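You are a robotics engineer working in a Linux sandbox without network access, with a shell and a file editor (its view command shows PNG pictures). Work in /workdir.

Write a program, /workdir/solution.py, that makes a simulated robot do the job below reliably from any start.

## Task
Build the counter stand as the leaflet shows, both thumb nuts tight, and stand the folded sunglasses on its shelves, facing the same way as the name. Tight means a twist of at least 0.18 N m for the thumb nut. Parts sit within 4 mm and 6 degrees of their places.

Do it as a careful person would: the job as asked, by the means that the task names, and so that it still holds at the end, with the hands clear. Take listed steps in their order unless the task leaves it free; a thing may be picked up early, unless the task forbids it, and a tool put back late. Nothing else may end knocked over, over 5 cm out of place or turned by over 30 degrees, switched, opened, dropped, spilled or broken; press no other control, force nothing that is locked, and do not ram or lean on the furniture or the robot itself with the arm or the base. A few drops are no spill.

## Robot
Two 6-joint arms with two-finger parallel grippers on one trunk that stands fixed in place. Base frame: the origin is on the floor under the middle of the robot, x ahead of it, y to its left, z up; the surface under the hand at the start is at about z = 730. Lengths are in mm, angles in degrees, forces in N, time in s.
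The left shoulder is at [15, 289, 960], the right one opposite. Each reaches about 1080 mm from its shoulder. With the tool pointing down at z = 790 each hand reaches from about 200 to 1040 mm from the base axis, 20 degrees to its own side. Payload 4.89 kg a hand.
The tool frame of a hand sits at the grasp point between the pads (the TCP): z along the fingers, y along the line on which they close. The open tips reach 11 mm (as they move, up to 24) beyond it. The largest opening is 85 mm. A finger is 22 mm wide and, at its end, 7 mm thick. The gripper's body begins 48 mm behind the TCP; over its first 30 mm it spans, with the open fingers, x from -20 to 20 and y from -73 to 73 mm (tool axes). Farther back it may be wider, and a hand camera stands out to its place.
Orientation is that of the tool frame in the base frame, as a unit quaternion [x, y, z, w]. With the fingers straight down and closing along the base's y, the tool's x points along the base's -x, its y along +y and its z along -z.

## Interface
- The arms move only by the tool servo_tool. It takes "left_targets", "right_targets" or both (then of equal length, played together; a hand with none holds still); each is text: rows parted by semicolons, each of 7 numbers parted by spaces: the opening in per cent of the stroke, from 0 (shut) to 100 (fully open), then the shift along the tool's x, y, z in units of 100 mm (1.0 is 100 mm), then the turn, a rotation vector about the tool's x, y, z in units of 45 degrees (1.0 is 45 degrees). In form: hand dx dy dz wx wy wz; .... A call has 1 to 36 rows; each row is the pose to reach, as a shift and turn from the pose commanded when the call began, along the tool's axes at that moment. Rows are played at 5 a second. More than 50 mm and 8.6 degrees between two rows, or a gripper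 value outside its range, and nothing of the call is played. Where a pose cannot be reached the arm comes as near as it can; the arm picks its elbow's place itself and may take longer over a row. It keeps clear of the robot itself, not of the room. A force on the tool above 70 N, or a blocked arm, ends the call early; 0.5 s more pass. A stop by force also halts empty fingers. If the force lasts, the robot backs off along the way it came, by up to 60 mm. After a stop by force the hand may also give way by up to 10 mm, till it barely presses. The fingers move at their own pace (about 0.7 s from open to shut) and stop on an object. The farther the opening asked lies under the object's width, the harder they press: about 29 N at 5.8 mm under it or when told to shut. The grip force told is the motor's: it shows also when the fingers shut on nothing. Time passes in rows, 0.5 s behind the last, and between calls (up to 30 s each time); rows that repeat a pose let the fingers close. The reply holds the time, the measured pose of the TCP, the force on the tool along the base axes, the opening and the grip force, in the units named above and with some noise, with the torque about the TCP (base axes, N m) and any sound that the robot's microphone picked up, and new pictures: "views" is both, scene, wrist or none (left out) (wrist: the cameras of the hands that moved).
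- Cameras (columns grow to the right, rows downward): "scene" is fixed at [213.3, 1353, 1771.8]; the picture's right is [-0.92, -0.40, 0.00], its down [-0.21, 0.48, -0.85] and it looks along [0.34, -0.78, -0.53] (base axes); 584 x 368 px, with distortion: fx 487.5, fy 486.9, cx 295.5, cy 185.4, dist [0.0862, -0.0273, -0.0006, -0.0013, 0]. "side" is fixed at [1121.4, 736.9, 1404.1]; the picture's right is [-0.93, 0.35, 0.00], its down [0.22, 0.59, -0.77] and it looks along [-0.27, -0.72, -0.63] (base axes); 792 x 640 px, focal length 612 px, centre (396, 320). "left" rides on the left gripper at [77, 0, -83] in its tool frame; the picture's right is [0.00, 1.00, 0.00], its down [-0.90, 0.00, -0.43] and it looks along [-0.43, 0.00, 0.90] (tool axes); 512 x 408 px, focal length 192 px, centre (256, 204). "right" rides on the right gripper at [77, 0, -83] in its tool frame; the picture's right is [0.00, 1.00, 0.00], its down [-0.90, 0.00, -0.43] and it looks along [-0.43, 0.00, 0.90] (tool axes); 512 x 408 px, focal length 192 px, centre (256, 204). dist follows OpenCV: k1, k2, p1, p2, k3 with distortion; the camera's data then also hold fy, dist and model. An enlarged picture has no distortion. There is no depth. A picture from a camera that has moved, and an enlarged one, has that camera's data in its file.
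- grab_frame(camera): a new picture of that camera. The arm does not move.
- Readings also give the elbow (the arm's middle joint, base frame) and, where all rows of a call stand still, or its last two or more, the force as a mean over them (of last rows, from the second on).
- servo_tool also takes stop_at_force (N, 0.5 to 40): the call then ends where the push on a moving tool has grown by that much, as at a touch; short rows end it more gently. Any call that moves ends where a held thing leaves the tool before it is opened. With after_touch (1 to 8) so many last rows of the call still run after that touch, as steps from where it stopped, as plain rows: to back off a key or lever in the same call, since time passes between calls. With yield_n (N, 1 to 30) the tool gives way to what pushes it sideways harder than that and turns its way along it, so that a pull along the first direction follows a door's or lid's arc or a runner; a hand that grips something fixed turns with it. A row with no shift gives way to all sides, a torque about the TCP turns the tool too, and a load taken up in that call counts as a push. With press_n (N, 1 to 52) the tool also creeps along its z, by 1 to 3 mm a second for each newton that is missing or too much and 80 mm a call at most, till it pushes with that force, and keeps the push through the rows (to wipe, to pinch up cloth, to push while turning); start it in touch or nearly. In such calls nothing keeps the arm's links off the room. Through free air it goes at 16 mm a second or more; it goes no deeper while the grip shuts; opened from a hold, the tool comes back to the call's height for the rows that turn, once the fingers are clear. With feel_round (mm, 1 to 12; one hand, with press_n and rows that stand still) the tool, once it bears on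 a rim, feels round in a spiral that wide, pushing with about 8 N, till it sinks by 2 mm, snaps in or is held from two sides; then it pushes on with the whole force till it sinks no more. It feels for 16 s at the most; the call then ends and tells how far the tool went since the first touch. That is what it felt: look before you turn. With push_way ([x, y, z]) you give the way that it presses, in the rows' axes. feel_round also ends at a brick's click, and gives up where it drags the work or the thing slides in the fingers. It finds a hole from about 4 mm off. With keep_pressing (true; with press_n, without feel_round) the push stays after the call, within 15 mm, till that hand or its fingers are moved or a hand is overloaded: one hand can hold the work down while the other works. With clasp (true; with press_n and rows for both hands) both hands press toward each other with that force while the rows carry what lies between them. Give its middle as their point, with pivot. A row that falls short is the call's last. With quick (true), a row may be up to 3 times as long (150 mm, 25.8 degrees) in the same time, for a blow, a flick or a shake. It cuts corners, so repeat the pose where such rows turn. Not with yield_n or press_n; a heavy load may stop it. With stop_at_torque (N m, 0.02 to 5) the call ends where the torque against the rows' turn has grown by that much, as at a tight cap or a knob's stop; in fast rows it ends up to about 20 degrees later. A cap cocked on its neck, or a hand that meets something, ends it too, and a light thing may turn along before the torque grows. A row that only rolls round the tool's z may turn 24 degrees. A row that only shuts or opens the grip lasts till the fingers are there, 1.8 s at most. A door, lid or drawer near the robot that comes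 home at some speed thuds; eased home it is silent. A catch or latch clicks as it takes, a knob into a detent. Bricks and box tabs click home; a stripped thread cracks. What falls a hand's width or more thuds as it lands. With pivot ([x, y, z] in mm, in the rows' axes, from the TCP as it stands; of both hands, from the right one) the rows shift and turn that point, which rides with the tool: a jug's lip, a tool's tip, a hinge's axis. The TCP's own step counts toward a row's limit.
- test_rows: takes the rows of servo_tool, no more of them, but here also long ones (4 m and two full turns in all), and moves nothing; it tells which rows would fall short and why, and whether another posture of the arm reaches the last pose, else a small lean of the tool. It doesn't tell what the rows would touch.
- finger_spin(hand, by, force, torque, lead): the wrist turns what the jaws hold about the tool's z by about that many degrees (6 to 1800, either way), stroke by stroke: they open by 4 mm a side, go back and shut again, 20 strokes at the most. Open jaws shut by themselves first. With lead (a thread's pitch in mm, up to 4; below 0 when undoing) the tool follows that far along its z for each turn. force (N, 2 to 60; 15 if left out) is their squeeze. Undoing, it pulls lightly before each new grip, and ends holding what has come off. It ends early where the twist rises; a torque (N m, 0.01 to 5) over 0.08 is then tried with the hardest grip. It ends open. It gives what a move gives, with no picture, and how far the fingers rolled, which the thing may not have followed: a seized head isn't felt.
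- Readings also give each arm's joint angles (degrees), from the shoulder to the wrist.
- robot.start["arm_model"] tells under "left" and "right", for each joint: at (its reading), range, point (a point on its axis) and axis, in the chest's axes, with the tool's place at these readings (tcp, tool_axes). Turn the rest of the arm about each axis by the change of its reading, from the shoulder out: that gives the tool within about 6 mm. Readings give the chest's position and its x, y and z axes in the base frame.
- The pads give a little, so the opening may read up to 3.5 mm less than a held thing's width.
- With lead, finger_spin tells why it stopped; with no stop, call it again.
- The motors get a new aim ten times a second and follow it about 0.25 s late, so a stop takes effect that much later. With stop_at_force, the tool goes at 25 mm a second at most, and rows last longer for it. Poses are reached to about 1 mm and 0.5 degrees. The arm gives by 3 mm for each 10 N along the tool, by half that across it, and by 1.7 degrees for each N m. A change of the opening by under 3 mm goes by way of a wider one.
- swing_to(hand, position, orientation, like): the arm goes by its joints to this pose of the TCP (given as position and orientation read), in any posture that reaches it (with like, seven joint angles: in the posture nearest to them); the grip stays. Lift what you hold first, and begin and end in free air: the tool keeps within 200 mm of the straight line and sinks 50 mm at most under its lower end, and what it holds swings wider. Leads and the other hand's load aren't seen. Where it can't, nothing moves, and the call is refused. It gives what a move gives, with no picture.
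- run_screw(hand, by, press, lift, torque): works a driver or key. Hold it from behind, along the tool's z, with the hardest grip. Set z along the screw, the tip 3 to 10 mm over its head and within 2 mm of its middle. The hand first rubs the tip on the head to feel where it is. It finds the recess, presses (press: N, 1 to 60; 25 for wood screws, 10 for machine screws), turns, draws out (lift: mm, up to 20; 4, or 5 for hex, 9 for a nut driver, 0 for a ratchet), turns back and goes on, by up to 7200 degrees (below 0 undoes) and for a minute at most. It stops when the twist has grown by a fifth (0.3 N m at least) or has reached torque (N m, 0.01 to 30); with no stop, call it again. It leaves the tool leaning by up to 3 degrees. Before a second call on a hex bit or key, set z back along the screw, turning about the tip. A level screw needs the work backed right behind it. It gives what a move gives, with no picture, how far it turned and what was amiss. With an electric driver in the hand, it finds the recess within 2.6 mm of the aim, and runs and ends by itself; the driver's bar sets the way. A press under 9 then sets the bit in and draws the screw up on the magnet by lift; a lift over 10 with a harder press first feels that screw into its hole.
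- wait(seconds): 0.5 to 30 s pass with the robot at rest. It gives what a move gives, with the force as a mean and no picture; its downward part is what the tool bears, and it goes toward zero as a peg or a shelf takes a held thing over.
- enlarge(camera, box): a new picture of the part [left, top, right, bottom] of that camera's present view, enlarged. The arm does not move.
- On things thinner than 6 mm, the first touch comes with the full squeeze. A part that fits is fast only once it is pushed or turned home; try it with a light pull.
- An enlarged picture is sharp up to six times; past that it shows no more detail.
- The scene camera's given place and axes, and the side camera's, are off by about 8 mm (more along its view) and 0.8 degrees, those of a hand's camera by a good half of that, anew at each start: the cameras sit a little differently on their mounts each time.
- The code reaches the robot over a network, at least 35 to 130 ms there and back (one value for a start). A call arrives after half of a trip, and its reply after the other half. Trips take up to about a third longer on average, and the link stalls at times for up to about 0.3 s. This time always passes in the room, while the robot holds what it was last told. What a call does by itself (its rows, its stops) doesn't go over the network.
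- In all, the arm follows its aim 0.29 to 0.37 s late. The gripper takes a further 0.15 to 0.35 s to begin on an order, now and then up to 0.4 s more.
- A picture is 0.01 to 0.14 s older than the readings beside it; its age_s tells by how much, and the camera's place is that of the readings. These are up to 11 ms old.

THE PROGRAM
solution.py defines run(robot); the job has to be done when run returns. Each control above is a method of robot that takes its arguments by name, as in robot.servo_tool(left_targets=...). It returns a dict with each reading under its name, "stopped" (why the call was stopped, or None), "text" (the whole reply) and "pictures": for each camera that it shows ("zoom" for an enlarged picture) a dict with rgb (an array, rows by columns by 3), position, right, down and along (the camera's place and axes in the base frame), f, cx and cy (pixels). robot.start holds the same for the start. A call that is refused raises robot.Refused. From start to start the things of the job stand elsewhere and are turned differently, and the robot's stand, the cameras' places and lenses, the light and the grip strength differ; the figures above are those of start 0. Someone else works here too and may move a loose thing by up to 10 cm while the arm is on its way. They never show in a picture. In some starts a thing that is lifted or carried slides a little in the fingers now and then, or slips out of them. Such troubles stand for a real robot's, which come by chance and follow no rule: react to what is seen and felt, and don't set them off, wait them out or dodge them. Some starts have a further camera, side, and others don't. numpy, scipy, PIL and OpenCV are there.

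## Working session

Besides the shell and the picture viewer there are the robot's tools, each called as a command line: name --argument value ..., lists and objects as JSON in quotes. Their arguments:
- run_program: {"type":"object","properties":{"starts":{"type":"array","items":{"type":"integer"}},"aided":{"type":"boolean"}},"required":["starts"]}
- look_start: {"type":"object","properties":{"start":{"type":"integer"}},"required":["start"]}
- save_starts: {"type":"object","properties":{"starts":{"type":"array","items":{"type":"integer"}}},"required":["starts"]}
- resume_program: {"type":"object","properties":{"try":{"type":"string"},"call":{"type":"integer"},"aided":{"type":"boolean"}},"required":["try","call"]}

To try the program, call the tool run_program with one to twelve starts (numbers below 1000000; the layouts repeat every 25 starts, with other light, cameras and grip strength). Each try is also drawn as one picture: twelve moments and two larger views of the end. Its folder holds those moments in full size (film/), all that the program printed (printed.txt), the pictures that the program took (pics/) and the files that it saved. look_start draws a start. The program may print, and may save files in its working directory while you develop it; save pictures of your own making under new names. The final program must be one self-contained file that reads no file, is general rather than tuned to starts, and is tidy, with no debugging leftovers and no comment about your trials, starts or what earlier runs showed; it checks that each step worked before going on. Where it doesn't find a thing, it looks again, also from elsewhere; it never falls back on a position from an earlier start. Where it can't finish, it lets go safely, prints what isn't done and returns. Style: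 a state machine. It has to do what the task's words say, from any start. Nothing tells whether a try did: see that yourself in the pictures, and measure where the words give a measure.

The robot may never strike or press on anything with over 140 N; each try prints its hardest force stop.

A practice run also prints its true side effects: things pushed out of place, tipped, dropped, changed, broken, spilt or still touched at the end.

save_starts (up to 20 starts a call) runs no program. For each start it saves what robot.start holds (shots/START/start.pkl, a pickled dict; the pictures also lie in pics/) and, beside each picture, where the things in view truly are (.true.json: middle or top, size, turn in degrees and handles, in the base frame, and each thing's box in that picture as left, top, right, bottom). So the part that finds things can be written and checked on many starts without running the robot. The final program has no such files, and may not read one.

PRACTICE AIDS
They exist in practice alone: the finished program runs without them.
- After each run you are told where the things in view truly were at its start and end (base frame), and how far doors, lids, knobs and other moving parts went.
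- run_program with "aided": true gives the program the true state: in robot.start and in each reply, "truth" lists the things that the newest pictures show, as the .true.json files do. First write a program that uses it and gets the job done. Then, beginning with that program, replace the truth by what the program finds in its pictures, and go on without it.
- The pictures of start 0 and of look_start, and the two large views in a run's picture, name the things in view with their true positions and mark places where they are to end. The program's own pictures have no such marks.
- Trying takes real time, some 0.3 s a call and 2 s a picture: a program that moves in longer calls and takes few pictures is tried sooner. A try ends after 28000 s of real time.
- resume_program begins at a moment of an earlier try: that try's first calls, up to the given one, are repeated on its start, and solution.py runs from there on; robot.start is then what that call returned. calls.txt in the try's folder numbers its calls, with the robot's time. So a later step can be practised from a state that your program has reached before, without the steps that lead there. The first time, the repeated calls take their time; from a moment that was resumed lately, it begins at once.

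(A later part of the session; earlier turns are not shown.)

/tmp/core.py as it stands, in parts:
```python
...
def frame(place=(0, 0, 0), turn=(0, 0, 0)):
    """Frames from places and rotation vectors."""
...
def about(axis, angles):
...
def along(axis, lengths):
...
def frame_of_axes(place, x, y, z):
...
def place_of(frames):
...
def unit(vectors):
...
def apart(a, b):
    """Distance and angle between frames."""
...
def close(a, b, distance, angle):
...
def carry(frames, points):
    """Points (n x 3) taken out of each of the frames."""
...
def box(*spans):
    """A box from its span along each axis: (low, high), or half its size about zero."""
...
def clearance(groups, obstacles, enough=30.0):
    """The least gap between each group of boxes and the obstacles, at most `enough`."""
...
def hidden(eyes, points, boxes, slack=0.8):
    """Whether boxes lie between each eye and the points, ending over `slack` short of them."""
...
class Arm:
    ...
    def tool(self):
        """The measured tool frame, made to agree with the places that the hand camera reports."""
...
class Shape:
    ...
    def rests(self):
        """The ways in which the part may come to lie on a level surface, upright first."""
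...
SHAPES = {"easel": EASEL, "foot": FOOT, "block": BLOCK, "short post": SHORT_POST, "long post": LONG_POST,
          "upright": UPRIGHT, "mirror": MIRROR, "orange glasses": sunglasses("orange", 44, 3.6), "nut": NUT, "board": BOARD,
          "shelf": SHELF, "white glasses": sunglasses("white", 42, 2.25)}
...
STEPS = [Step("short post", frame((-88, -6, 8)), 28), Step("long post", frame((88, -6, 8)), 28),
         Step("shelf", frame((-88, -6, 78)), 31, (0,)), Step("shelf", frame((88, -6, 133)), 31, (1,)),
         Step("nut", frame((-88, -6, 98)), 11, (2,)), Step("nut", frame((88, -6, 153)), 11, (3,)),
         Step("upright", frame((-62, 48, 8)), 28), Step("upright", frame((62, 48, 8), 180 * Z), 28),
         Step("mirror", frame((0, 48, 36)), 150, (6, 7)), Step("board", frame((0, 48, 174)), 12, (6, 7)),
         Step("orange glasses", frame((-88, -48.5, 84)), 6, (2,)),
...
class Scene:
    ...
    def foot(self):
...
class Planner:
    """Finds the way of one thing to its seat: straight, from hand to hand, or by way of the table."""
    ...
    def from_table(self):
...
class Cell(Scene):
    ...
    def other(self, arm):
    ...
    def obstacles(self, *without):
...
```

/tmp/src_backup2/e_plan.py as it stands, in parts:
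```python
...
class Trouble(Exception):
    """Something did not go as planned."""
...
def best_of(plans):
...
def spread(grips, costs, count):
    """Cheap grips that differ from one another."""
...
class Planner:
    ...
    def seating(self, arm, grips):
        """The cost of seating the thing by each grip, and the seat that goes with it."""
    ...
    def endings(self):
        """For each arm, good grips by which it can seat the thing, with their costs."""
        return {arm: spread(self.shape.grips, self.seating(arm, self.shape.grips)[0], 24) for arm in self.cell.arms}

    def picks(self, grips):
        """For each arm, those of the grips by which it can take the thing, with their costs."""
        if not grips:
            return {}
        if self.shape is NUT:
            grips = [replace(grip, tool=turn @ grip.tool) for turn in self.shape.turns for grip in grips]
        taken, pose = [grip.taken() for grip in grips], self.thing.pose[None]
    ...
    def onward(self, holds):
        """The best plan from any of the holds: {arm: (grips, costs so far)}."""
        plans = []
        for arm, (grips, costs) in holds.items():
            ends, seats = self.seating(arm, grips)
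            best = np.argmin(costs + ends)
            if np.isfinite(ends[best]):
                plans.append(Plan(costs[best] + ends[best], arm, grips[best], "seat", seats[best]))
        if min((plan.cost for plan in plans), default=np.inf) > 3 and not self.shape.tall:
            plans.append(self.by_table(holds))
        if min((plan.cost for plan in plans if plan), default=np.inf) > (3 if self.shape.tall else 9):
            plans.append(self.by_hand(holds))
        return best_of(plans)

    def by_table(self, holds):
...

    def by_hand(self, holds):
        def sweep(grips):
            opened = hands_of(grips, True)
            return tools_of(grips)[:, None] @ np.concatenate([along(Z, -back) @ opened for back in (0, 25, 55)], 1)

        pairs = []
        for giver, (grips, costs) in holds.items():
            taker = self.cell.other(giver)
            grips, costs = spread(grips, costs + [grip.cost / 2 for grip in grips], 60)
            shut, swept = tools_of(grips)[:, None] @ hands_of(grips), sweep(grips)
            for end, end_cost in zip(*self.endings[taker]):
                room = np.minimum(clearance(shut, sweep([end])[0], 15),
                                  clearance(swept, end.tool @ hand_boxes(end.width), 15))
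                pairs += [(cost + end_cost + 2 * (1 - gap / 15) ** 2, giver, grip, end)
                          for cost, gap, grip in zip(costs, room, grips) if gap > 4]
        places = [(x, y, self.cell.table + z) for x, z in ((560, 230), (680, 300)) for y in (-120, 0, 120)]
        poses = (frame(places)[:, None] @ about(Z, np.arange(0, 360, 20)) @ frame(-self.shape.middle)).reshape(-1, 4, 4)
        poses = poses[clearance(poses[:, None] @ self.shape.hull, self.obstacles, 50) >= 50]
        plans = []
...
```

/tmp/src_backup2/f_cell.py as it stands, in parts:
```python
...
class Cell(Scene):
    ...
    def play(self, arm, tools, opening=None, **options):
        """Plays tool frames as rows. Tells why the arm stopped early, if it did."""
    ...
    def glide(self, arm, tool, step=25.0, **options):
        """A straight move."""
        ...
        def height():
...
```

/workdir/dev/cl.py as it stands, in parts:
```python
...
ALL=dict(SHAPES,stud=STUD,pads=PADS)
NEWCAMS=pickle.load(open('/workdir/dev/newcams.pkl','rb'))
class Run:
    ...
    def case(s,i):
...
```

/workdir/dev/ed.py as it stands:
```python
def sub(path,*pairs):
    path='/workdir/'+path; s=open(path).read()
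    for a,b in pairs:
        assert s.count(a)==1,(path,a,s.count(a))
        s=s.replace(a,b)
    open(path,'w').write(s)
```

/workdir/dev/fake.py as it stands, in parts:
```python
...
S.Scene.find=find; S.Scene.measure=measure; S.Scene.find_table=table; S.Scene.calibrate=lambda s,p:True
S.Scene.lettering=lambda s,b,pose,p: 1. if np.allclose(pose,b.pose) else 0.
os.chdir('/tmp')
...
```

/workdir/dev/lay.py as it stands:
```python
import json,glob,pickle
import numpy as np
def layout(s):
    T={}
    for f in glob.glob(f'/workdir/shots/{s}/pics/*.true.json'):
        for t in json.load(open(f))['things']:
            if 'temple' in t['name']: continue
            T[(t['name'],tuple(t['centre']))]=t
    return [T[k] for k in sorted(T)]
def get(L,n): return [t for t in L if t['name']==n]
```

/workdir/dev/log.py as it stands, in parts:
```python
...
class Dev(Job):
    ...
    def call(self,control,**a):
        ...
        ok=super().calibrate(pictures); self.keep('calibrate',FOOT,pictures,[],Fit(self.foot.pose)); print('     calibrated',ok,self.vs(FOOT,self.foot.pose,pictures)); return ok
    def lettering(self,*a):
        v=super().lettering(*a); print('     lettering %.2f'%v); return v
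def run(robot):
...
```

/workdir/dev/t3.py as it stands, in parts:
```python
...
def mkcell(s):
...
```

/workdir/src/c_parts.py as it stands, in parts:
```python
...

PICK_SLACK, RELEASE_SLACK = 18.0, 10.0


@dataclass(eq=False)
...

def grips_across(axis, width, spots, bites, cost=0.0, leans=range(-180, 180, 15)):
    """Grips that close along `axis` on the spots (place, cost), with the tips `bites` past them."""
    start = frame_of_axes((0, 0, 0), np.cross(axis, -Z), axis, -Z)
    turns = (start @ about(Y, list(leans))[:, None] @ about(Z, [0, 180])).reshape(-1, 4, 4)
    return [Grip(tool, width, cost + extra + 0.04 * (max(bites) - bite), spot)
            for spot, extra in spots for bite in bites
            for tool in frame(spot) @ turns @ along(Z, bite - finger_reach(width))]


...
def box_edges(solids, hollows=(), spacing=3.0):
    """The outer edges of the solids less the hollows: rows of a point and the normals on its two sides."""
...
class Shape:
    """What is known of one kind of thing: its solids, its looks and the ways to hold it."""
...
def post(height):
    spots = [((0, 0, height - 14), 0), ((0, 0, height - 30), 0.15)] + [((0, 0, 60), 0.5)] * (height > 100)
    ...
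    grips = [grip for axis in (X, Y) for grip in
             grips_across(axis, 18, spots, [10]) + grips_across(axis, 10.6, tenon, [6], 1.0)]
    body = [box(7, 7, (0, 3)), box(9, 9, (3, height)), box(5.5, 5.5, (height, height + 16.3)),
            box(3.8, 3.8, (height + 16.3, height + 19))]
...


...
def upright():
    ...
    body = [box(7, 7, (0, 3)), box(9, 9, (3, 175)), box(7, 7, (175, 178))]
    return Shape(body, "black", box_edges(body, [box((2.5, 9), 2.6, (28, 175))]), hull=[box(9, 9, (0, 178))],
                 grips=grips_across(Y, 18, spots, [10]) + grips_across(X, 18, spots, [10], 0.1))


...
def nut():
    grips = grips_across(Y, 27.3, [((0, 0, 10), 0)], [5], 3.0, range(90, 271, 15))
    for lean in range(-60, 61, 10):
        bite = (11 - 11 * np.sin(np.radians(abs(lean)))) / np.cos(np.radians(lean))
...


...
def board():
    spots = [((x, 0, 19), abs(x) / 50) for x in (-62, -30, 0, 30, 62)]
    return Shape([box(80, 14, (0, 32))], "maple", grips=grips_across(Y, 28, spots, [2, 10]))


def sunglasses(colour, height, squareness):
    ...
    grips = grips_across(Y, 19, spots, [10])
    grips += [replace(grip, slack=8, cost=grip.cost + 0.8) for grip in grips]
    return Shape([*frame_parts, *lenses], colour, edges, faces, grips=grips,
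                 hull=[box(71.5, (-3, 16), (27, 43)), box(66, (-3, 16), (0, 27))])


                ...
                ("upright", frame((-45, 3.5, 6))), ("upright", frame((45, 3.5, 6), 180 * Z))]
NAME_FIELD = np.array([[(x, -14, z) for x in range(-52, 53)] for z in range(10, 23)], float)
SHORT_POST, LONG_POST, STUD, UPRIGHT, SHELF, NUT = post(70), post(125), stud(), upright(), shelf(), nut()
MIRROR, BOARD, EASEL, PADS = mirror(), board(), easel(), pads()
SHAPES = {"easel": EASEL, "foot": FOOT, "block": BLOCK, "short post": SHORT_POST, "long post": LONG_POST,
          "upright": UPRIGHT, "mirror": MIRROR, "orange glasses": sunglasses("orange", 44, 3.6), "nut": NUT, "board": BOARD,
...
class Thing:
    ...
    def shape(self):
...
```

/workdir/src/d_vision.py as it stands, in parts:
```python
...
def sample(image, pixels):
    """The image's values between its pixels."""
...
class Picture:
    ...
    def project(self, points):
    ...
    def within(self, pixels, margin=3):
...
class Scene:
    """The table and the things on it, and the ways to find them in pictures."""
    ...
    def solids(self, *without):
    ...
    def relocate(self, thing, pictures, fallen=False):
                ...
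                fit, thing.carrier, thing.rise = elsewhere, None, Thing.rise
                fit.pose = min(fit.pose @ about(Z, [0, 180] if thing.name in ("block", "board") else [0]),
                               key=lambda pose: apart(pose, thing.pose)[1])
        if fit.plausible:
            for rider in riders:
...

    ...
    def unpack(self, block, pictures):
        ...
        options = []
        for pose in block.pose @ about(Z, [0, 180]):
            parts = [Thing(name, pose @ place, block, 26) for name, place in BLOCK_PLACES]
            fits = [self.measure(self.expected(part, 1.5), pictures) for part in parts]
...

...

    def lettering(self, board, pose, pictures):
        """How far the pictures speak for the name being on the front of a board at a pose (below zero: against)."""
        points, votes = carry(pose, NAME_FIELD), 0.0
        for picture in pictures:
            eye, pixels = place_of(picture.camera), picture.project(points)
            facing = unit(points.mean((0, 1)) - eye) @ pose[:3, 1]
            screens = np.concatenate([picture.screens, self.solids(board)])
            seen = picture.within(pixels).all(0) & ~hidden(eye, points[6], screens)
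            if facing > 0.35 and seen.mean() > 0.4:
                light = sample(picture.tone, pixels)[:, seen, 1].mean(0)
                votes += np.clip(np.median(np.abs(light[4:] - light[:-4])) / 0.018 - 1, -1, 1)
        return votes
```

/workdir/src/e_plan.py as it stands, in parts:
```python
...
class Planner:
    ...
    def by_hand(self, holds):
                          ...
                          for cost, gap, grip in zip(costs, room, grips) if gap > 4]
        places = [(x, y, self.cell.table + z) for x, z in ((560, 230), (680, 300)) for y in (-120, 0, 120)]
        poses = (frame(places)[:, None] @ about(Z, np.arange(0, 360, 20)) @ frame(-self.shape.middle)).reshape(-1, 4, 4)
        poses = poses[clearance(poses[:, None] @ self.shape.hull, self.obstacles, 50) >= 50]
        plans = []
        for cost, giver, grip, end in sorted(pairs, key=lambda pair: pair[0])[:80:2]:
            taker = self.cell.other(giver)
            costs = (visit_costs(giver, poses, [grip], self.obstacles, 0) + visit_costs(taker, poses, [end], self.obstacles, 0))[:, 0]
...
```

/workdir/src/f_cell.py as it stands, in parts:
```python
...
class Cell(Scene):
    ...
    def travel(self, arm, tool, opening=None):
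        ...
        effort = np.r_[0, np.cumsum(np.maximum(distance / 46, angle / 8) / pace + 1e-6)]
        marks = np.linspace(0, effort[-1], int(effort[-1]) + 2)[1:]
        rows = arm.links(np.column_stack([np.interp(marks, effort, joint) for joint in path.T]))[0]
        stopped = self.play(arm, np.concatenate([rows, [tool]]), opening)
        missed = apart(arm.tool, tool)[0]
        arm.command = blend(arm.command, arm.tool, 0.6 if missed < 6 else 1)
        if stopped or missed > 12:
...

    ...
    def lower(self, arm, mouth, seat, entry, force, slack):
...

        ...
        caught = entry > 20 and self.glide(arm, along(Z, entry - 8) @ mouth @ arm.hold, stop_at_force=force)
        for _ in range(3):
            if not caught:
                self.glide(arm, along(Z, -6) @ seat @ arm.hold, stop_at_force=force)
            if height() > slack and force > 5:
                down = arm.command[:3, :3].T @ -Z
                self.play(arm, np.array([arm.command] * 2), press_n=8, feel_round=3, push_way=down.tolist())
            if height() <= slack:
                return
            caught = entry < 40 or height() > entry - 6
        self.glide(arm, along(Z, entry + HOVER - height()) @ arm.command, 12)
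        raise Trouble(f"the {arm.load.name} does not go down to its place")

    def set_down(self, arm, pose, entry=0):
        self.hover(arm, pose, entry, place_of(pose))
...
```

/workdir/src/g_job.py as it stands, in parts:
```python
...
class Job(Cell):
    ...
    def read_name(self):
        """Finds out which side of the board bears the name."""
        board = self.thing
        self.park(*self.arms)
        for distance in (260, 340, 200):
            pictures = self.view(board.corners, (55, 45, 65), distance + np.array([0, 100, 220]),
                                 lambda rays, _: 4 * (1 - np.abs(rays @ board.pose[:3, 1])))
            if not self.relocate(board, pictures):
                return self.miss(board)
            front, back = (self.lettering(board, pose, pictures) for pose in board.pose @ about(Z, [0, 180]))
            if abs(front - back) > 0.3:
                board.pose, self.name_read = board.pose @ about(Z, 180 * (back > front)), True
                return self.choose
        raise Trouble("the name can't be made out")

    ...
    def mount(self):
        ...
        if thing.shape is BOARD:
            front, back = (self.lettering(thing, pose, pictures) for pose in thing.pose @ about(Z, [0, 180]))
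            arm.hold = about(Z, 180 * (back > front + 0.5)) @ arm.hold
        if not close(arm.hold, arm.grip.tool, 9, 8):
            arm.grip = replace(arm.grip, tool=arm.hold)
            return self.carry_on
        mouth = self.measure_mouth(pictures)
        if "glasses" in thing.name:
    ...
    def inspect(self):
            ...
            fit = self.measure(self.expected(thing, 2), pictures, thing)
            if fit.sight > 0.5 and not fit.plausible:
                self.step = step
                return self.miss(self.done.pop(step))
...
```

View /tmp/m.png

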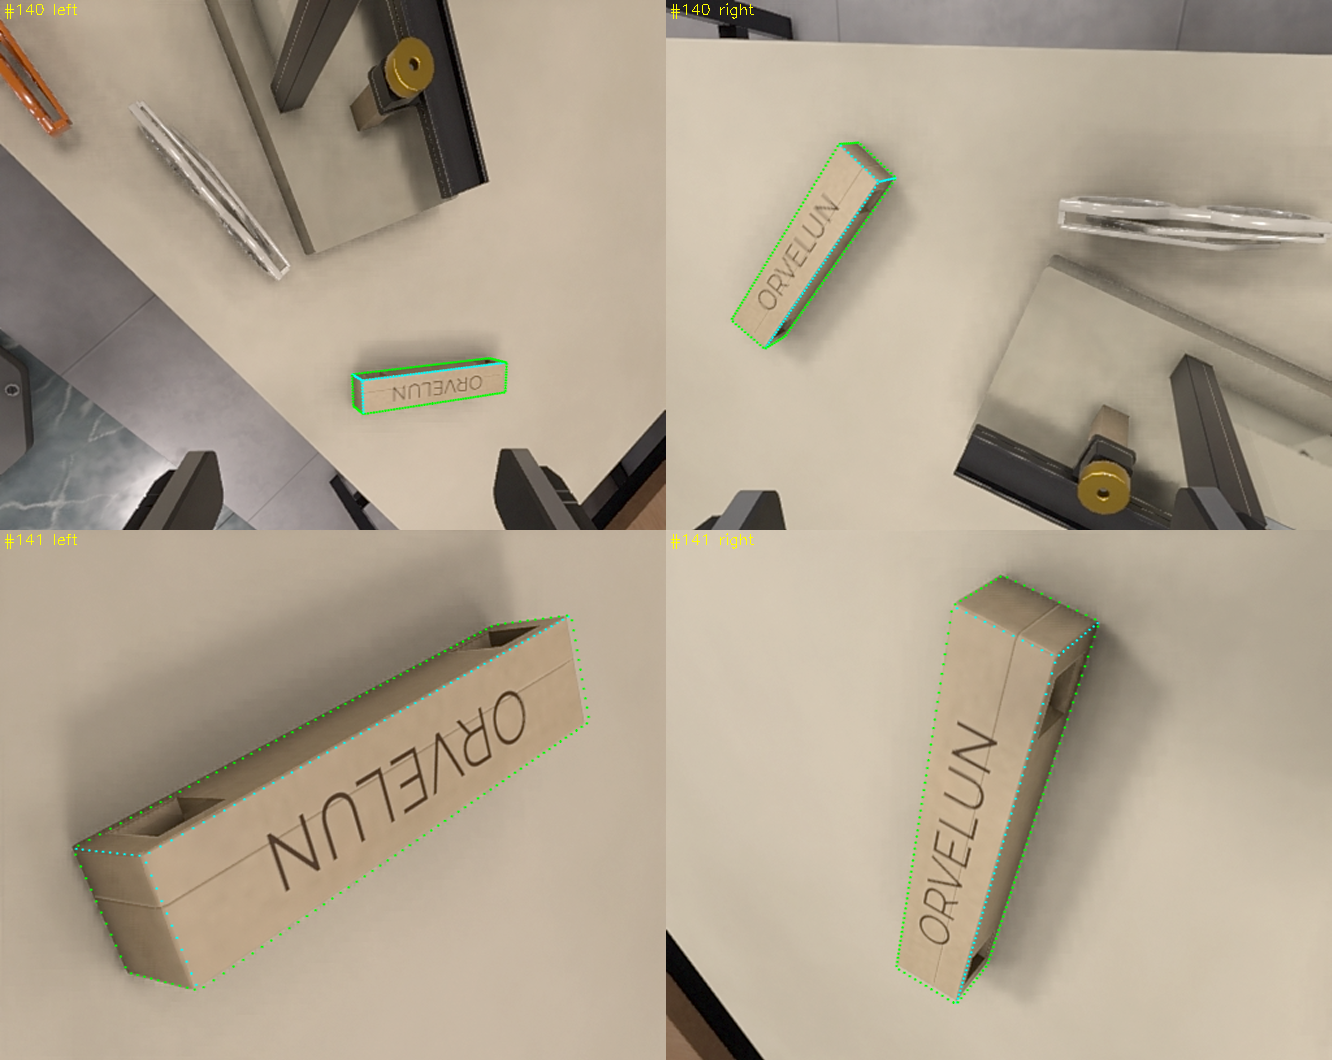

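```bash
cd /workdir && cp -r src /tmp/src_backup3 && cat > /tmp/e.py <<'EOF'
import sys; sys.path.insert(0,'/workdir/dev')
from ed import sub
sub('src/c_parts.py',
('''    return Shape([box(80, 14, (0, 32))], "maple", grips=grips_across(Y, 28, spots, [2, 10]))
''','''    fallen = [replace(grip, tool=frame(16 * Z, 90 * X) @ grip.tool, spot=(grip.spot[0], 0, 16))
              for grip in grips_across(Y, 32, [((x, 0, 0), 0) for x in (-64, -30, 30, 64)], [7], 2.0)]
    return Shape([box(80, 14, (0, 32))], "maple", grips=grips_across(Y, 28, spots, [2, 10]) + fallen)
'''),
('''NAME_FIELD = np.array([[(x, -14, z) for x in range(-52, 53)] for z in range(10, 23)], float)
''','''NAME_FIELD = np.array([[(x, -14, z) for x in range(-52, 53)] for z in range(10, 23)], float)
SOCKET_FIELD = np.array([[(side * x, y, 0) for x in (59, 62, 65, 76) for side in (-1, 1)] for y in range(-5, 6)], float)
FLIPS = {"block": about(Z, [0, 180]), "board": frame(16 * Z, 180 * np.array([0 * Z, Z, X, Y])) @ frame(-16 * Z)}
'''))
sub('src/d_vision.py',
('''                fit.pose = min(fit.pose @ about(Z, [0, 180] if thing.name in ("block", "board") else [0]),
                               key=lambda pose: apart(pose, thing.pose)[1])
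''','''                fit.pose = min(fit.pose @ FLIPS.get(thing.name, [frame()]), key=lambda pose: apart(pose, thing.pose)[1])
'''),
('''        for pose in block.pose @ about(Z, [0, 180]):
''','''        for pose in block.pose @ FLIPS["block"]:
'''),
('''    def lettering(self, board, pose, pictures):
        """How far the pictures speak for the name being on the front of a board at a pose (below zero: against)."""
        points, votes = carry(pose, NAME_FIELD), 0.0
        for picture in pictures:
            eye, pixels = place_of(picture.camera), picture.project(points)
            facing = unit(points.mean((0, 1)) - eye) @ pose[:3, 1]
            screens = np.concatenate([picture.screens, self.solids(board)])
            seen = picture.within(pixels).all(0) & ~hidden(eye, points[6], screens)
            if facing > 0.35 and seen.mean() > 0.4:
                light = sample(picture.tone, pixels)[:, seen, 1].mean(0)
                votes += np.clip(np.median(np.abs(light[4:] - light[:-4])) / 0.018 - 1, -1, 1)
        return votes
''','''    def shades(self, thing, points, inward, picture):
        """The mean brightness of each column of points on a face of the thing (nan: out of sight)."""
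        eye, pixels = place_of(picture.camera), picture.project(points)
        screens = np.concatenate([picture.screens, self.solids(thing)])
        seen = picture.within(pixels).all(0) & ~hidden(eye, points.mean(0), screens)
        facing = unit(points.mean((0, 1)) - eye) @ inward > 0.35
        return np.where(seen & facing, sample(picture.tone, pixels)[..., 1].mean(0), np.nan)

    def markings(self, board, pose, pictures):
        """How far the name and the sockets show where a board at this pose has them (below zero: they are missing)."""
        signs = []
        for picture in pictures:
            name = self.shades(board, carry(pose, NAME_FIELD), pose[:3, 1], picture)
            if np.isfinite(name).mean() > 0.4:
                signs.append(np.nanmedian(np.abs(name[4:] - name[:-4])) / 0.018)
            *sockets, rim = self.shades(board, carry(pose, SOCKET_FIELD), pose[:3, 2], picture).reshape(4, 2)
            if np.isfinite(rim - sockets).any():
                signs.append(np.nanmean(np.abs(rim - sockets)) / 0.1)
        return np.clip(np.array(signs) - 1, -1, 1).sum()
'''))
sub('src/f_cell.py',
('''        marks = np.linspace(0, effort[-1], int(effort[-1]) + 2)[1:]
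''','''        marks = np.linspace(0, effort[-1], int(effort[-1]) + 2)[int(close(tools[0], arm.command, 1, 0.2)):]
'''),
('''        missed = apart(arm.tool, tool)[0]
''','''        if not stopped and not close(arm.tool, tool, 6, 3):
            self.call("wait", seconds=1)
        missed = apart(arm.tool, tool)[0]
'''),
('''        for _ in range(3):
            if not caught:
                self.glide(arm, along(Z, -6) @ seat @ arm.hold, stop_at_force=force)
            if height() > slack and force > 5:
                down = arm.command[:3, :3].T @ -Z
                self.play(arm, np.array([arm.command] * 2), press_n=8, feel_round=3, push_way=down.tolist())
            if height() <= slack:
                return
            caught = entry < 40 or height() > entry - 6
''','''        for _ in range(3):
            if not caught:
                self.glide(arm, along(Z, -6) @ seat @ arm.hold, stop_at_force=force)
            before = height()
            if before > slack and force > 5:
                down = arm.command[:3, :3].T @ -Z
                self.play(arm, np.array([arm.command] * 2), press_n=8, feel_round=4, push_way=down.tolist())
            if height() <= slack:
                return
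            if height() > before - 3:
                break
            caught = entry < 40
'''))
sub('src/e_plan.py',
('''        places = [(x, y, self.cell.table + z) for x, z in ((560, 230), (680, 300)) for y in (-120, 0, 120)]
        poses = (frame(places)[:, None] @ about(Z, np.arange(0, 360, 20)) @ frame(-self.shape.middle)).reshape(-1, 4, 4)
        poses = poses[clearance(poses[:, None] @ self.shape.hull, self.obstacles, 50) >= 50]
        plans = []
        for cost, giver, grip, end in sorted(pairs, key=lambda pair: pair[0])[:80:2]:
''','''        pairs = sorted(pairs, key=lambda pair: pair[0])[:80:2]
        tilted = frame(turn=np.multiply.outer([-90, -45, 45, 90], [X, Y])).reshape(-1, 4, 4)
        return self.meeting(pairs, frame()[None]) or self.meeting(pairs, tilted)

    def meeting(self, pairs, tilts):
        """The best hand-over by one of the pairs of grips, with the thing tilted in one of the given ways."""
        places = [(x, y, self.cell.table + z) for x, z in ((560, 230), (680, 300)) for y in (-120, 0, 120)]
        poses = (frame(places)[:, None] @ about(Z, np.arange(0, 360, 20))).reshape(-1, 1, 4, 4)
        poses = (poses @ tilts @ frame(-self.shape.middle)).reshape(-1, 4, 4)
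        poses = poses[clearance(poses[:, None] @ self.shape.hull, self.obstacles, 50) >= 50]
        plans = []
        for cost, giver, grip, end in pairs:
'''))
sub('src/g_job.py',
('''        """Finds out which side of the board bears the name."""
        board = self.thing
''','''        """Finds out which side of the board bears the name, and which the sockets."""
        board = self.thing
        across = np.cross(Z, board.pose[:3, 0])
'''),
('''lambda rays, _: 4 * (1 - np.abs(rays @ board.pose[:3, 1])))''','''lambda rays, _: 4 * (1 - np.abs(rays @ across)))'''),
('''            front, back = (self.lettering(board, pose, pictures) for pose in board.pose @ about(Z, [0, 180]))
            if abs(front - back) > 0.3:
                board.pose, self.name_read = board.pose @ about(Z, 180 * (back > front)), True
                return self.choose
''','''            poses = board.pose @ FLIPS["board"]
            votes = np.array([self.markings(board, pose, pictures) for pose in poses])
            if np.sum(votes > votes.max() - 0.3) == 1:
                board.pose, self.name_read = poses[votes.argmax()], True
                return self.choose
'''),
('''            front, back = (self.lettering(thing, pose, pictures) for pose in thing.pose @ about(Z, [0, 180]))
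''','''            front, back = (self.markings(thing, pose, pictures) for pose in thing.pose @ about(Z, [0, 180]))
'''),
('''            arm.grip = replace(arm.grip, tool=arm.hold)
            return self.carry_on
''','''            arm.grip = replace(arm.grip, tool=arm.hold)
            raise Trouble(f"the {thing.name} has shifted in the hand")
'''),
('''            if fit.sight > 0.5 and not fit.plausible:
''','''            if thing.shape.colour and fit.sight > 0.5 and not fit.plausible:
'''))
sub('dev/log.py',
('''    def lettering(self,*a):
        v=super().lettering(*a); print('     lettering %.2f'%v); return v''','''    def markings(self,*a):
        v=super().markings(*a); print('     markings %.2f'%v); return v'''))
sub('dev/fake.py',('S.Scene.lettering=','S.Scene.find_pads=lambda s,p:None\nS.Scene.markings='))
EOF
python /tmp/e.py && ./build.sh dev/log.py && cd dev && cat > mk.py <<'EOF'
from cl import *
import glob
for p in sorted(glob.glob('/workdir/runs/'+sys.argv[1]+'/cases.pkl')):
    R=Run(p.split('/')[-2])
    for i,c in enumerate(R.C):
        if c['shape']=='board' and c['state'] in('read_name','mount','approach','search') and c['fit']['agreement']>.3:
            S,g,P,wo=R.case(i); b=wo[0]; out=[]
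            for pose in c['fit']['pose']@FLIPS['board']:
                o=[]
                for pic in P:
                    n=S.shades(b,carry(pose,NAME_FIELD),pose[:3,1],pic); *so,rim=S.shades(b,carry(pose,SOCKET_FIELD),pose[:3,2],pic).reshape(4,2)
                    if np.isfinite(n).mean()>.4: o.append('n%.3f'%np.nanmedian(abs(n[4:]-n[:-4])))
                    if np.isfinite(rim-so).any(): o.append('s%.2f'%np.nanmean(abs(rim-so)))
                out.append('%5.1f %-22s'%(S.markings(b,pose,P),' '.join(o)))
            print(R.name,i,'%-9s'%c['state'],*out)
EOF
python mk.py '012*'
```

```text
import 1.4
012_start0 132 read_name   2.0 n0.122 n0.142            0.0                         -1.8 s0.01 s0.01              0.2 n0.122 s0.01 n0.142 s0.01
012_start0 133 approach    0.0                          0.0                         -0.9 s0.01                   -0.9 s0.01                 
012_start0 137 approach    0.0                          0.0                         -0.9 s0.01                   -0.9 s0.01                 
012_start0 140 search      2.0 n0.082 n0.094            0.0                          0.0                          2.0 n0.082 n0.094         
012_start0 141 read_name   2.0 n0.160 n0.129            0.0                          0.0                          2.0 n0.160 n0.129         
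012_start2 116 read_name   2.0 n0.142 n0.131            0.0                         -1.9 s0.01 s0.01              0.1 n0.142 s0.01 n0.131 s0.01
012_start2 117 approach    0.0                          0.0                         -0.7 s0.03                   -0.7 s0.03                 
012_start2 119 mount       0.0                         -0.1 n0.016                  -0.1 n0.016                   0.0                       
012_start2 120 mount       0.0                         -0.1 n0.016                  -0.1 n0.016                   0.0                       
012_start3 111 read_name   1.0 n0.124                  -0.5 n0.009                  -2.4 n0.009 s0.00 s0.01      -0.9 s0.00 n0.124 s0.01    
012_start3 112 approach    0.0                          0.0                         -0.5 s0.05                   -0.5 s0.05                 
012_start3 116 approach    0.0                          0.0                         -0.9 s0.01                   -0.9 s0.01                 
012_start3 119 mount       1.0 n0.228                   0.0                         -0.9 s0.01                    0.1 n0.228 s0.01          
012_start6 153 read_name   1.0 n0.165                  -0.6 n0.007                  -2.5 n0.007 s0.00 s0.01      -0.9 s0.00 n0.165 s0.01    
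012_start6 154 approach    0.0                          0.0                         -0.5 s0.05                   -0.5 s0.05                 
012_start6 158 approach    0.0                          0.0                         -0.9 s0.01                   -0.9 s0.01                 
012_start6 160 mount       1.0 n0.197                   0.0                         -1.9 s0.01 s0.01             -0.9 n0.197 s0.01 s0.01    
012_start6 161 mount       1.0 n0.197                   0.0                         -1.9 s0.01 s0.01             -0.9 n0.197 s0.01 s0.01    
```

```bash
cd /workdir/dev && cat t3.py; cat off.py; python - <<'EOF'
from off import *
for n,s in SHAPES.items():
    if s.grips: print(n,len(s.grips),[(r[2,:3].round(2).tolist(),round(r[2,3],1)) for r in s.rests])
EOF
```

```text
from off import *
class FR:
    def __init__(s,st): s.start=st
def mkcell(s):
    c=Cell(FR(start(s))); c.things=things(s)
    pts=np.concatenate([carry(t.pose,t.shape.corners) for t in c.things])[:,:2].astype(np.float32)
    c.table_outline=cv2.convexHull(np.float32([(600,-720),(1300,-720),(1300,520),(600,520)]))
    c.things.append(Thing('easel',frame((1020,265,730),(0,0,-92))))
    return c
if __name__=='__main__':
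  for s in eval(sys.argv[1]):
    c=mkcell(s); left=list(c.things); out=[]; t0=time.time()
    for st in STEPS:
        ps=[(Planner(c,th,st).from_table(),th) for th in left if th.name==st.name]
        p,th=min(ps,key=lambda x:x[0].cost if x[0] else 999)
        left.remove(th)
        out.append('%s%s%s%.1f'%(p.arm.name[0].upper(),{'seat':'','put down':'-put','hand over':'-hand'}[p.action],'*'*(not np.allclose(p.grip.skew,np.eye(4))),p.cost) if p else '[%s NONE]'%st.name)
        th.pose=c.foot.pose@st.seat
    print(s,' '.join(out),'%.1fs'%(time.time()-t0),flush=True)
import sys,pickle,time,glob,importlib; sys.path[:0]=['/tmp','/workdir/dev']
import subprocess; subprocess.run('cat /workdir/src/[a-z]_*.py > /tmp/core.py',shell=True)
t0=time.time()
from core import *
print('import %.1f'%(time.time()-t0))
import core
from lay import layout,get
np.set_printoptions(precision=2,suppress=True,linewidth=170)
def tpose(t):
    T=frame([*t['centre'][:2],t['foot_top_z'][0]],[0,0,t['yaw']])
    return T@frame((0,21,0)) if 'shelf' in t['name'] else T
SH={'concrete foot':FOOT,'drilled block':BLOCK,'grooved upright':UPRIGHT,'long maple post':LONG_POST,'short maple post':SHORT_POST,'mirror panel':MIRROR,'name board':BOARD,'sample sunglasses':SHAPES['white glasses'],'small shelf':SHELF,'thumb nut':NUT}
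NM={'concrete foot':'foot','drilled block':'block','grooved upright':'upright','long maple post':'long post','short maple post':'short post','mirror panel':'mirror','name board':'board','small shelf':'shelf','thumb nut':'nut'}
def from_truth(L):
    return [Thing(NM.get(t['name']) or ('orange glasses' if t['size'][2]==44 else 'white glasses'),tpose(t)) for t in L if t['name'] in SH]
def things(s):
    W=from_truth(layout(s))
    if not any(t.name=='block' for t in W):
        lp=[t for t in W if t.name=='long post'][0]; W.append(Thing('block',lp.pose@frame((-45,71.5,-6))))
    b=[t for t in W if t.name=='block'][0]
    for t in W:
        if t.name in('upright','mirror','short post','long post'): t.carrier,t.rise=b,26
    return W
def start(s): return pickle.load(open(f'/workdir/shots/{s}/start.pkl','rb'))
if __name__=='__main__':
    for n in 'FOOT BLOCK SHORT_POST LONG_POST UPRIGHT SHELF NUT MIRROR BOARD WHITE_GLASSES EASEL'.split():
        S=getattr(core,n); print(n,len(S.edges),len(S.faces),len(S.grips))
    for s in range(25):
        W=things(s); print(s,len(W),' '.join('%s(%d,%d|%d)'%(t.name[:3],*t.pose[:2,3],turn_of(t.pose)[2]) for t in W if t.name in('foot','block','board','shelf','nut','orange glasses','white glasses')))
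import 1.3
short post 240 [([0.0, 0.0, 1.0], np.float64(0.0)), ([1.0, 0.0, 0.0], np.float64(9.0))]
long post 276 [([0.0, 0.0, 1.0], np.float64(0.0)), ([1.0, 0.0, 0.0], np.float64(9.0))]
upright 200 [([0.0, 0.0, 1.0], np.float64(0.0)), ([1.0, 0.0, 0.0], np.float64(9.0)), ([0.0, 1.0, 0.0], np.float64(9.0)), ([-0.0, -1.0, 0.0], np.float64(9.0)), ([-1.0, 0.0, 0.0], np.float64(9.0))]
mirror 294 [([0.0, 0.0, 1.0], np.float64(0.0)), ([0.0, 1.0, 0.0], np.float64(2.0))]
orange glasses 304 [([0.0, 0.0, 1.0], np.float64(0.0)), ([0.0, 1.0, 0.0], np.float64(3.0)), ([-0.04, -1.0, -0.0], np.float64(15.3)), ([-0.0, -0.1, -0.99], np.float64(37.6))]
nut 52 [([0.0, 0.0, 1.0], np.float64(0.0)), ([-0.0, 0.0, -1.0], np.float64(16.0)), ([0.32, -0.56, 0.76], np.float64(5.0)), ([1.0, 0.0, 0.0], np.float64(13.0))]
board 426 [([0.0, 0.0, 1.0], np.float64(0.0)), ([0.0, 1.0, 0.0], np.float64(14.0)), ([-0.0, -1.0, 0.0], np.float64(14.0)), ([-0.0, 0.0, -1.0], np.float64(32.0))]
shelf 572 [([0.0, 0.0, 1.0], np.float64(0.0)), ([0.0, 0.19, -0.98], np.float64(21.9)), ([0.0, 1.0, 0.0], np.float64(54.0)), ([-0.0, -1.0, 0.0], np.float64(12.0))]
white glasses 304 [([0.0, 0.0, 1.0], np.float64(0.0)), ([0.0, 1.0, 0.0], np.float64(3.0)), ([-0.04, -1.0, -0.0], np.float64(15.3)), ([-0.0, -0.1, -0.99], np.float64(36.6))]
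```

```bash
cd /workdir/dev && cat > t5.py <<'EOF'
"""plans for fallen things"""
from t3 import *
import multiprocessing as mp
def one(s):
    c=mkcell(s); left=list(c.things); out={}; rng=np.random.default_rng(s)
    for k,st in enumerate(STEPS):
        th=[t for t in left if t.name==st.name][0]; left.remove(th); p0=th.pose; th.carrier,th.rise=None,15
        if k in KS:
          for ri,rest in enumerate(th.shape.rests):
            if ri==0 and th.shape.tall: continue
            rest=frame((*-carry(rest,th.shape.middle[None])[0,:2],730))@rest
            for tr in range(400):
                th.pose=frame((*(p0[:2,3]+rng.normal(size=2)*(15+tr/3)),0),Z*rng.uniform(-180,180))@rest
                if clearance(th.hull,c.obstacles(th)[2:],20)>15 and th.pose[0,3]>620: break
            t0=time.time(); p=Planner(c,th,st).from_table()
            out[st.name,ri]=('%s%.0f'%({'seat':'s','put down':'p','hand over':'h'}[p.action],p.cost) if p else '--',time.time()-t0)
        th.pose=c.foot.pose@st.seat
    return out
KS=eval(sys.argv[2]) if len(sys.argv)>2 else (0,1,2,4,6,9,10)
if __name__=='__main__':
    O=mp.Pool(2).map(one,eval(sys.argv[1]),1)
    for k in O[0]: print('%-16s'%k[0],SHAPES[k[0]].rests[k[1]][2,:3].round(1).tolist(),*['%4s'%o[k][0] for o in O],'cpu %.0f'%max(o[k][1] for o in O))
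EOF
time python t5.py 'range(0,25,2)'
```

```text
import 1.4
short post       [1.0, 0.0, 0.0]   --   --   --   --   --   --   --   --   --   --   --   --   -- cpu 2
long post        [1.0, 0.0, 0.0]   h4   --   --   h4   h4   --   --   --   --   h4   --   --   -- cpu 4
shelf            [0.0, 0.0, 1.0]   s0   s1   s0   s0   s0   s0   s0   s0   s1   s0   s0   s0   s0 cpu 0
shelf            [0.0, 0.2, -1.0]   h4   h4   h4   h4   h4   h4   h4   h4   h4   h3   h4   h4   h4 cpu 5
shelf            [0.0, 1.0, 0.0]   s1   s1   s1   p3   p3   h4   h4   s1   p3   p3   p3   s1   p3 cpu 3
shelf            [-0.0, -1.0, 0.0]   --   p3   s1   --   s1   s2   s1   --   s1   s2   s1   p3   -- cpu 2
nut              [0.0, 0.0, 1.0]   s0   s0   s0   s1   s1   s1   s1   s0   s1   s1   s0   s0   s0 cpu 1
nut              [-0.0, 0.0, -1.0]   --   --   --   --   --   --   --   --   --   --   --   --   -- cpu 1
nut              [0.3, -0.6, 0.8]   s1   s1   s1   s1   s1   s1   s2   s1   s1   s1   s1   s1   s1 cpu 1
nut              [1.0, 0.0, 0.0]   s2   s3   s2   s2   p4   s3   s3   p4   --   p6   s2   s3   -- cpu 3
upright          [1.0, 0.0, 0.0]   --   --   --   --   --   --   --   --   --   --   --   --   -- cpu 0
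upright          [0.0, 1.0, 0.0]   --   --   --   --   --   --   --   --   --   --   --   --   -- cpu 0
upright          [-0.0, -1.0, 0.0]   --   --   --   --   --   --   --   --   --   --   --   --   -- cpu 0
upright          [-1.0, 0.0, 0.0]   --   --   --   --   --   --   --   --   --   --   --   --   -- cpu 0
board            [0.0, 0.0, 1.0]   s5   s0   s1   s1   p4   s3   s7   s0   p3   s3   s3   s0   s4 cpu 3
board            [0.0, 1.0, 0.0]   h5   --   h5   --   --   h4   h5   h6   --   h6   --   h3   h7 cpu 4
board            [-0.0, -1.0, 0.0]   h4   h7   --   --   --   h4   --   h4   h8   h6   h6   h3   -- cpu 4
board            [-0.0, 0.0, -1.0]   h5   h3   --   --   --   h4   --   h4   h7   h8   h4   h4   -- cpu 4
orange glasses   [0.0, 0.0, 1.0]   s0   s1   s0   s0   s0   s1   s0   s0   s0   s0   s0   s0   s0 cpu 0
orange glasses   [0.0, 1.0, 0.0]   --   --   --   --   --   --   --   --   --   --   --   --   -- cpu 0
orange glasses   [-0.0, -1.0, -0.0]   --   --   --   --   --   --   --   --   --   --   --   --   -- cpu 0
orange glasses   [-0.0, -0.1, -1.0]   --   --   --   --   --   --   --   --   --   --   --   --   -- cpu 0
real	2m17.487s
user	4m17.031s
sys	0m1.926s
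```

```bash
cd /workdir && cat > /tmp/e.py <<'EOF'
import sys; sys.path.insert(0,'/workdir/dev')
from ed import sub
sub('src/c_parts.py',
('''def grips_across(axis, width, spots, bites, cost=0.0, leans=range(-180, 180, 15)):
    """Grips that close along `axis` on the spots (place, cost), with the tips `bites` past them."""
    start = frame_of_axes((0, 0, 0), np.cross(axis, -Z), axis, -Z)
''','''def grips_across(axis, width, spots, bites, cost=0.0, leans=range(-180, 180, 15)):
    """Grips that close along `axis` on the spots (place, cost), with the tips `bites` past them."""
    way = Y if axis[2] else -Z
    start = frame_of_axes((0, 0, 0), np.cross(axis, way), axis, way)
'''),
('''    fallen = [replace(grip, tool=frame(16 * Z, 90 * X) @ grip.tool, spot=(grip.spot[0], 0, 16))
              for grip in grips_across(Y, 32, [((x, 0, 0), 0) for x in (-64, -30, 30, 64)], [7], 2.0)]
''','''    fallen = grips_across(Z, 32, [((x, 0, 16), 0) for x in (-64, -30, 30, 64)], [0, 8], 2.0)
'''),
('''grips_across(axis, 18, spots, [10]) + grips_across(axis, 10.6, tenon, [6], 1.0)]''',
 '''grips_across(axis, 18, spots, [10]) + grips_across(axis, 10.6, tenon, [6], 1.0)
             + grips_across(axis, 18, [((0, 0, z), 0) for z in (height - 14, 52, 20)], [-3, 1, 5], 1.0, LYING_LEANS)]'''),
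('''    return Shape(body, "black", box_edges(body, [box((2.5, 9), 2.6, (28, 175))]), hull=[box(9, 9, (0, 178))],
                 grips=grips_across(Y, 18, spots, [10]) + grips_across(X, 18, spots, [10], 0.1))
''','''    grips = [grip for axis, cost in ((Y, 0), (X, 0.1)) for grip in
             grips_across(axis, 18, spots, [10], cost) + grips_across(axis, 18, [((0, 0, z), 0) for z in (140, 90)], [-3, 1, 5], 1.0, LYING_LEANS)]
    return Shape(body, "black", box_edges(body, [box((2.5, 9), 2.6, (28, 175))]), hull=[box(9, 9, (0, 178))], grips=grips)
'''),
('''PICK_SLACK, RELEASE_SLACK = 18.0, 10.0
''','''PICK_SLACK, RELEASE_SLACK = 18.0, 10.0
LYING_LEANS = [side * lean for side in (-1, 1) for lean in range(45, 136, 15)]
'''),
('''    grips = grips_across(Y, 27.3, [((0, 0, 10), 0)], [5], 3.0, range(90, 271, 15))
''','''    grips = (grips_across(Y, 27.3, [((0, 0, 10), 0)], [5], 3.0, range(90, 271, 15))
             + grips_across(Y, 16.6, [((0, 0, 2), 0)], [2.2], 3.0, [180]) + grips_across(Y, 27.3, [((0, 0, 15), 0)], [6], 2.0, [0]))
'''),
('''    grips += [replace(grip, slack=8, cost=grip.cost + 0.8) for grip in grips]
''','''    grips += [replace(grip, slack=8, cost=grip.cost + 0.8) for grip in grips]
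    grips += grips_across(Z, height, [((x, 0, height / 2), 0) for x in (-36, 36)], [-6, -2, 1.5, 8], 2.0)
'''))
sub('src/e_plan.py',
('''        return {arm: spread(self.shape.grips, self.seating(arm, self.shape.grips)[0], 24) for arm in self.cell.arms}
''','''        return {arm: spread(self.shape.grips, self.seating(arm, self.shape.grips)[0], 24) for arm in self.cell.arms}

    @property
    def relays(self):
        """For each arm, grips from above, by which it can put the thing down for the other."""
        costs = np.array([grip.cost + 8 + 4 * grip.tool[2, 2] for grip in self.shape.grips])
        return dict.fromkeys(self.cell.arms, spread(self.shape.grips, costs, 12))
'''),
('''            plans.append(self.by_hand(holds))
        return best_of(plans)
''','''            plans.append(self.by_hand(holds, self.endings))
        if not any(plans) and not self.shape.tall:
            fallen = {arm: hold for arm, hold in holds.items() if min(grip.tool[2, 2] for grip in hold[0]) > -0.5}
            plans.append(self.by_hand(fallen, self.relays))
        return best_of(plans)
'''),
('''    def by_hand(self, holds):''','''    def by_hand(self, holds, endings):'''),
('''zip(*self.endings[taker])''','''zip(*endings[taker])'''))
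EOF
python /tmp/e.py && cd dev && time python t5.py 'range(0,25,2)'
```

```text
import 1.4
short post       [1.0, 0.0, 0.0]   s2   s2   s2   s2   s2   s2   h3   h3   s2   h3   s2   h3   s2 cpu 3
long post        [1.0, 0.0, 0.0]   s2   s2   h3   s2   s2   s2   s2   s2   s2   s2   s2   s2   h3 cpu 2
shelf            [0.0, 0.0, 1.0]   s0   s1   s0   s0   s0   s0   s0   s0   s1   s0   s0   s0   s0 cpu 0
shelf            [0.0, 0.2, -1.0]   h4   h4   h4   h4   h4   h4   h4   h4   h4   h3   h4   h4   h4 cpu 5
shelf            [0.0, 1.0, 0.0]   s1   s1   s1   p3   p3   h4   h4   s1   p3   p3   p3   s1   p3 cpu 3
shelf            [-0.0, -1.0, 0.0]   --   p3   s1   --   s1   s2   s1   --   s1   s2   s1   p3   -- cpu 1
nut              [0.0, 0.0, 1.0]   s0   s0   s0   s1   s1   s1   s1   s0   s1   s1   s0   s0   s0 cpu 2
nut              [-0.0, 0.0, -1.0]   h5   h7   h6   h5   h6   h6   h6   h6   h6   h5   h6   h6   h7 cpu 6
nut              [0.3, -0.6, 0.8]   s1   s1   s1   s1   s1   s1   s2   s1   s1   s1   s1   s1   s1 cpu 0
nut              [1.0, 0.0, 0.0]   s2   s3   s2   s2   p4   s3   s3   p4   --   p6   s2   s3   -- cpu 4
upright          [1.0, 0.0, 0.0]   h3   h3   h3   s2   h3   h3   h3   h3   h3   h3   h3   h3   s2 cpu 3
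upright          [0.0, 1.0, 0.0]   s2   s2   s2   h3   h3   h3   h3   s2   h6   h5   h3   h3   h3 cpu 2
upright          [-0.0, -1.0, 0.0]   h3   h3   --   h3   s2   h3   s3   h3   s2   s2   s2   h3   s2 cpu 2
upright          [-1.0, 0.0, 0.0]   h3   s2   s2   h4   s2   s2   s3   h3   s2   s2   s2   h3   s3 cpu 1
board            [0.0, 0.0, 1.0]   s5   s0   s1   s1   p4   s3   s7   s0   p3   s3   s3   s0   s4 cpu 3
board            [0.0, 1.0, 0.0]   h4   h7   h5   h9   h9   h4   h5   h5   h7   h6   h7   h3   h7 cpu 5
board            [-0.0, -1.0, 0.0]   h5   h6   h5  h10   h7   h4   --   h4   h8   h6   h6   h3   -- cpu 5
board            [-0.0, 0.0, -1.0]   h5   h3   --   h8   --   h4   --   h4   h7   h8   h4   h4   -- cpu 7
orange glasses   [0.0, 0.0, 1.0]   s0   s1   s0   s0   s0   s1   s0   s0   s0   s0   s0   s0   s0 cpu 0
orange glasses   [0.0, 1.0, 0.0]   h4   h4   h4   h4   h4   h4   h4   h4   h4   h4   h4   h4   h4 cpu 4
orange glasses   [-0.0, -1.0, -0.0]   h4   h4   h4   h4   h4   h4   h4   h4   h4   h4   h4   h4   h4 cpu 5
orange glasses   [-0.0, -0.1, -1.0]   --   --   --   --   --   --   --   --   --   --   --   --   -- cpu 1
real	4m0.931s
user	7m26.417s
sys	0m1.892s
```

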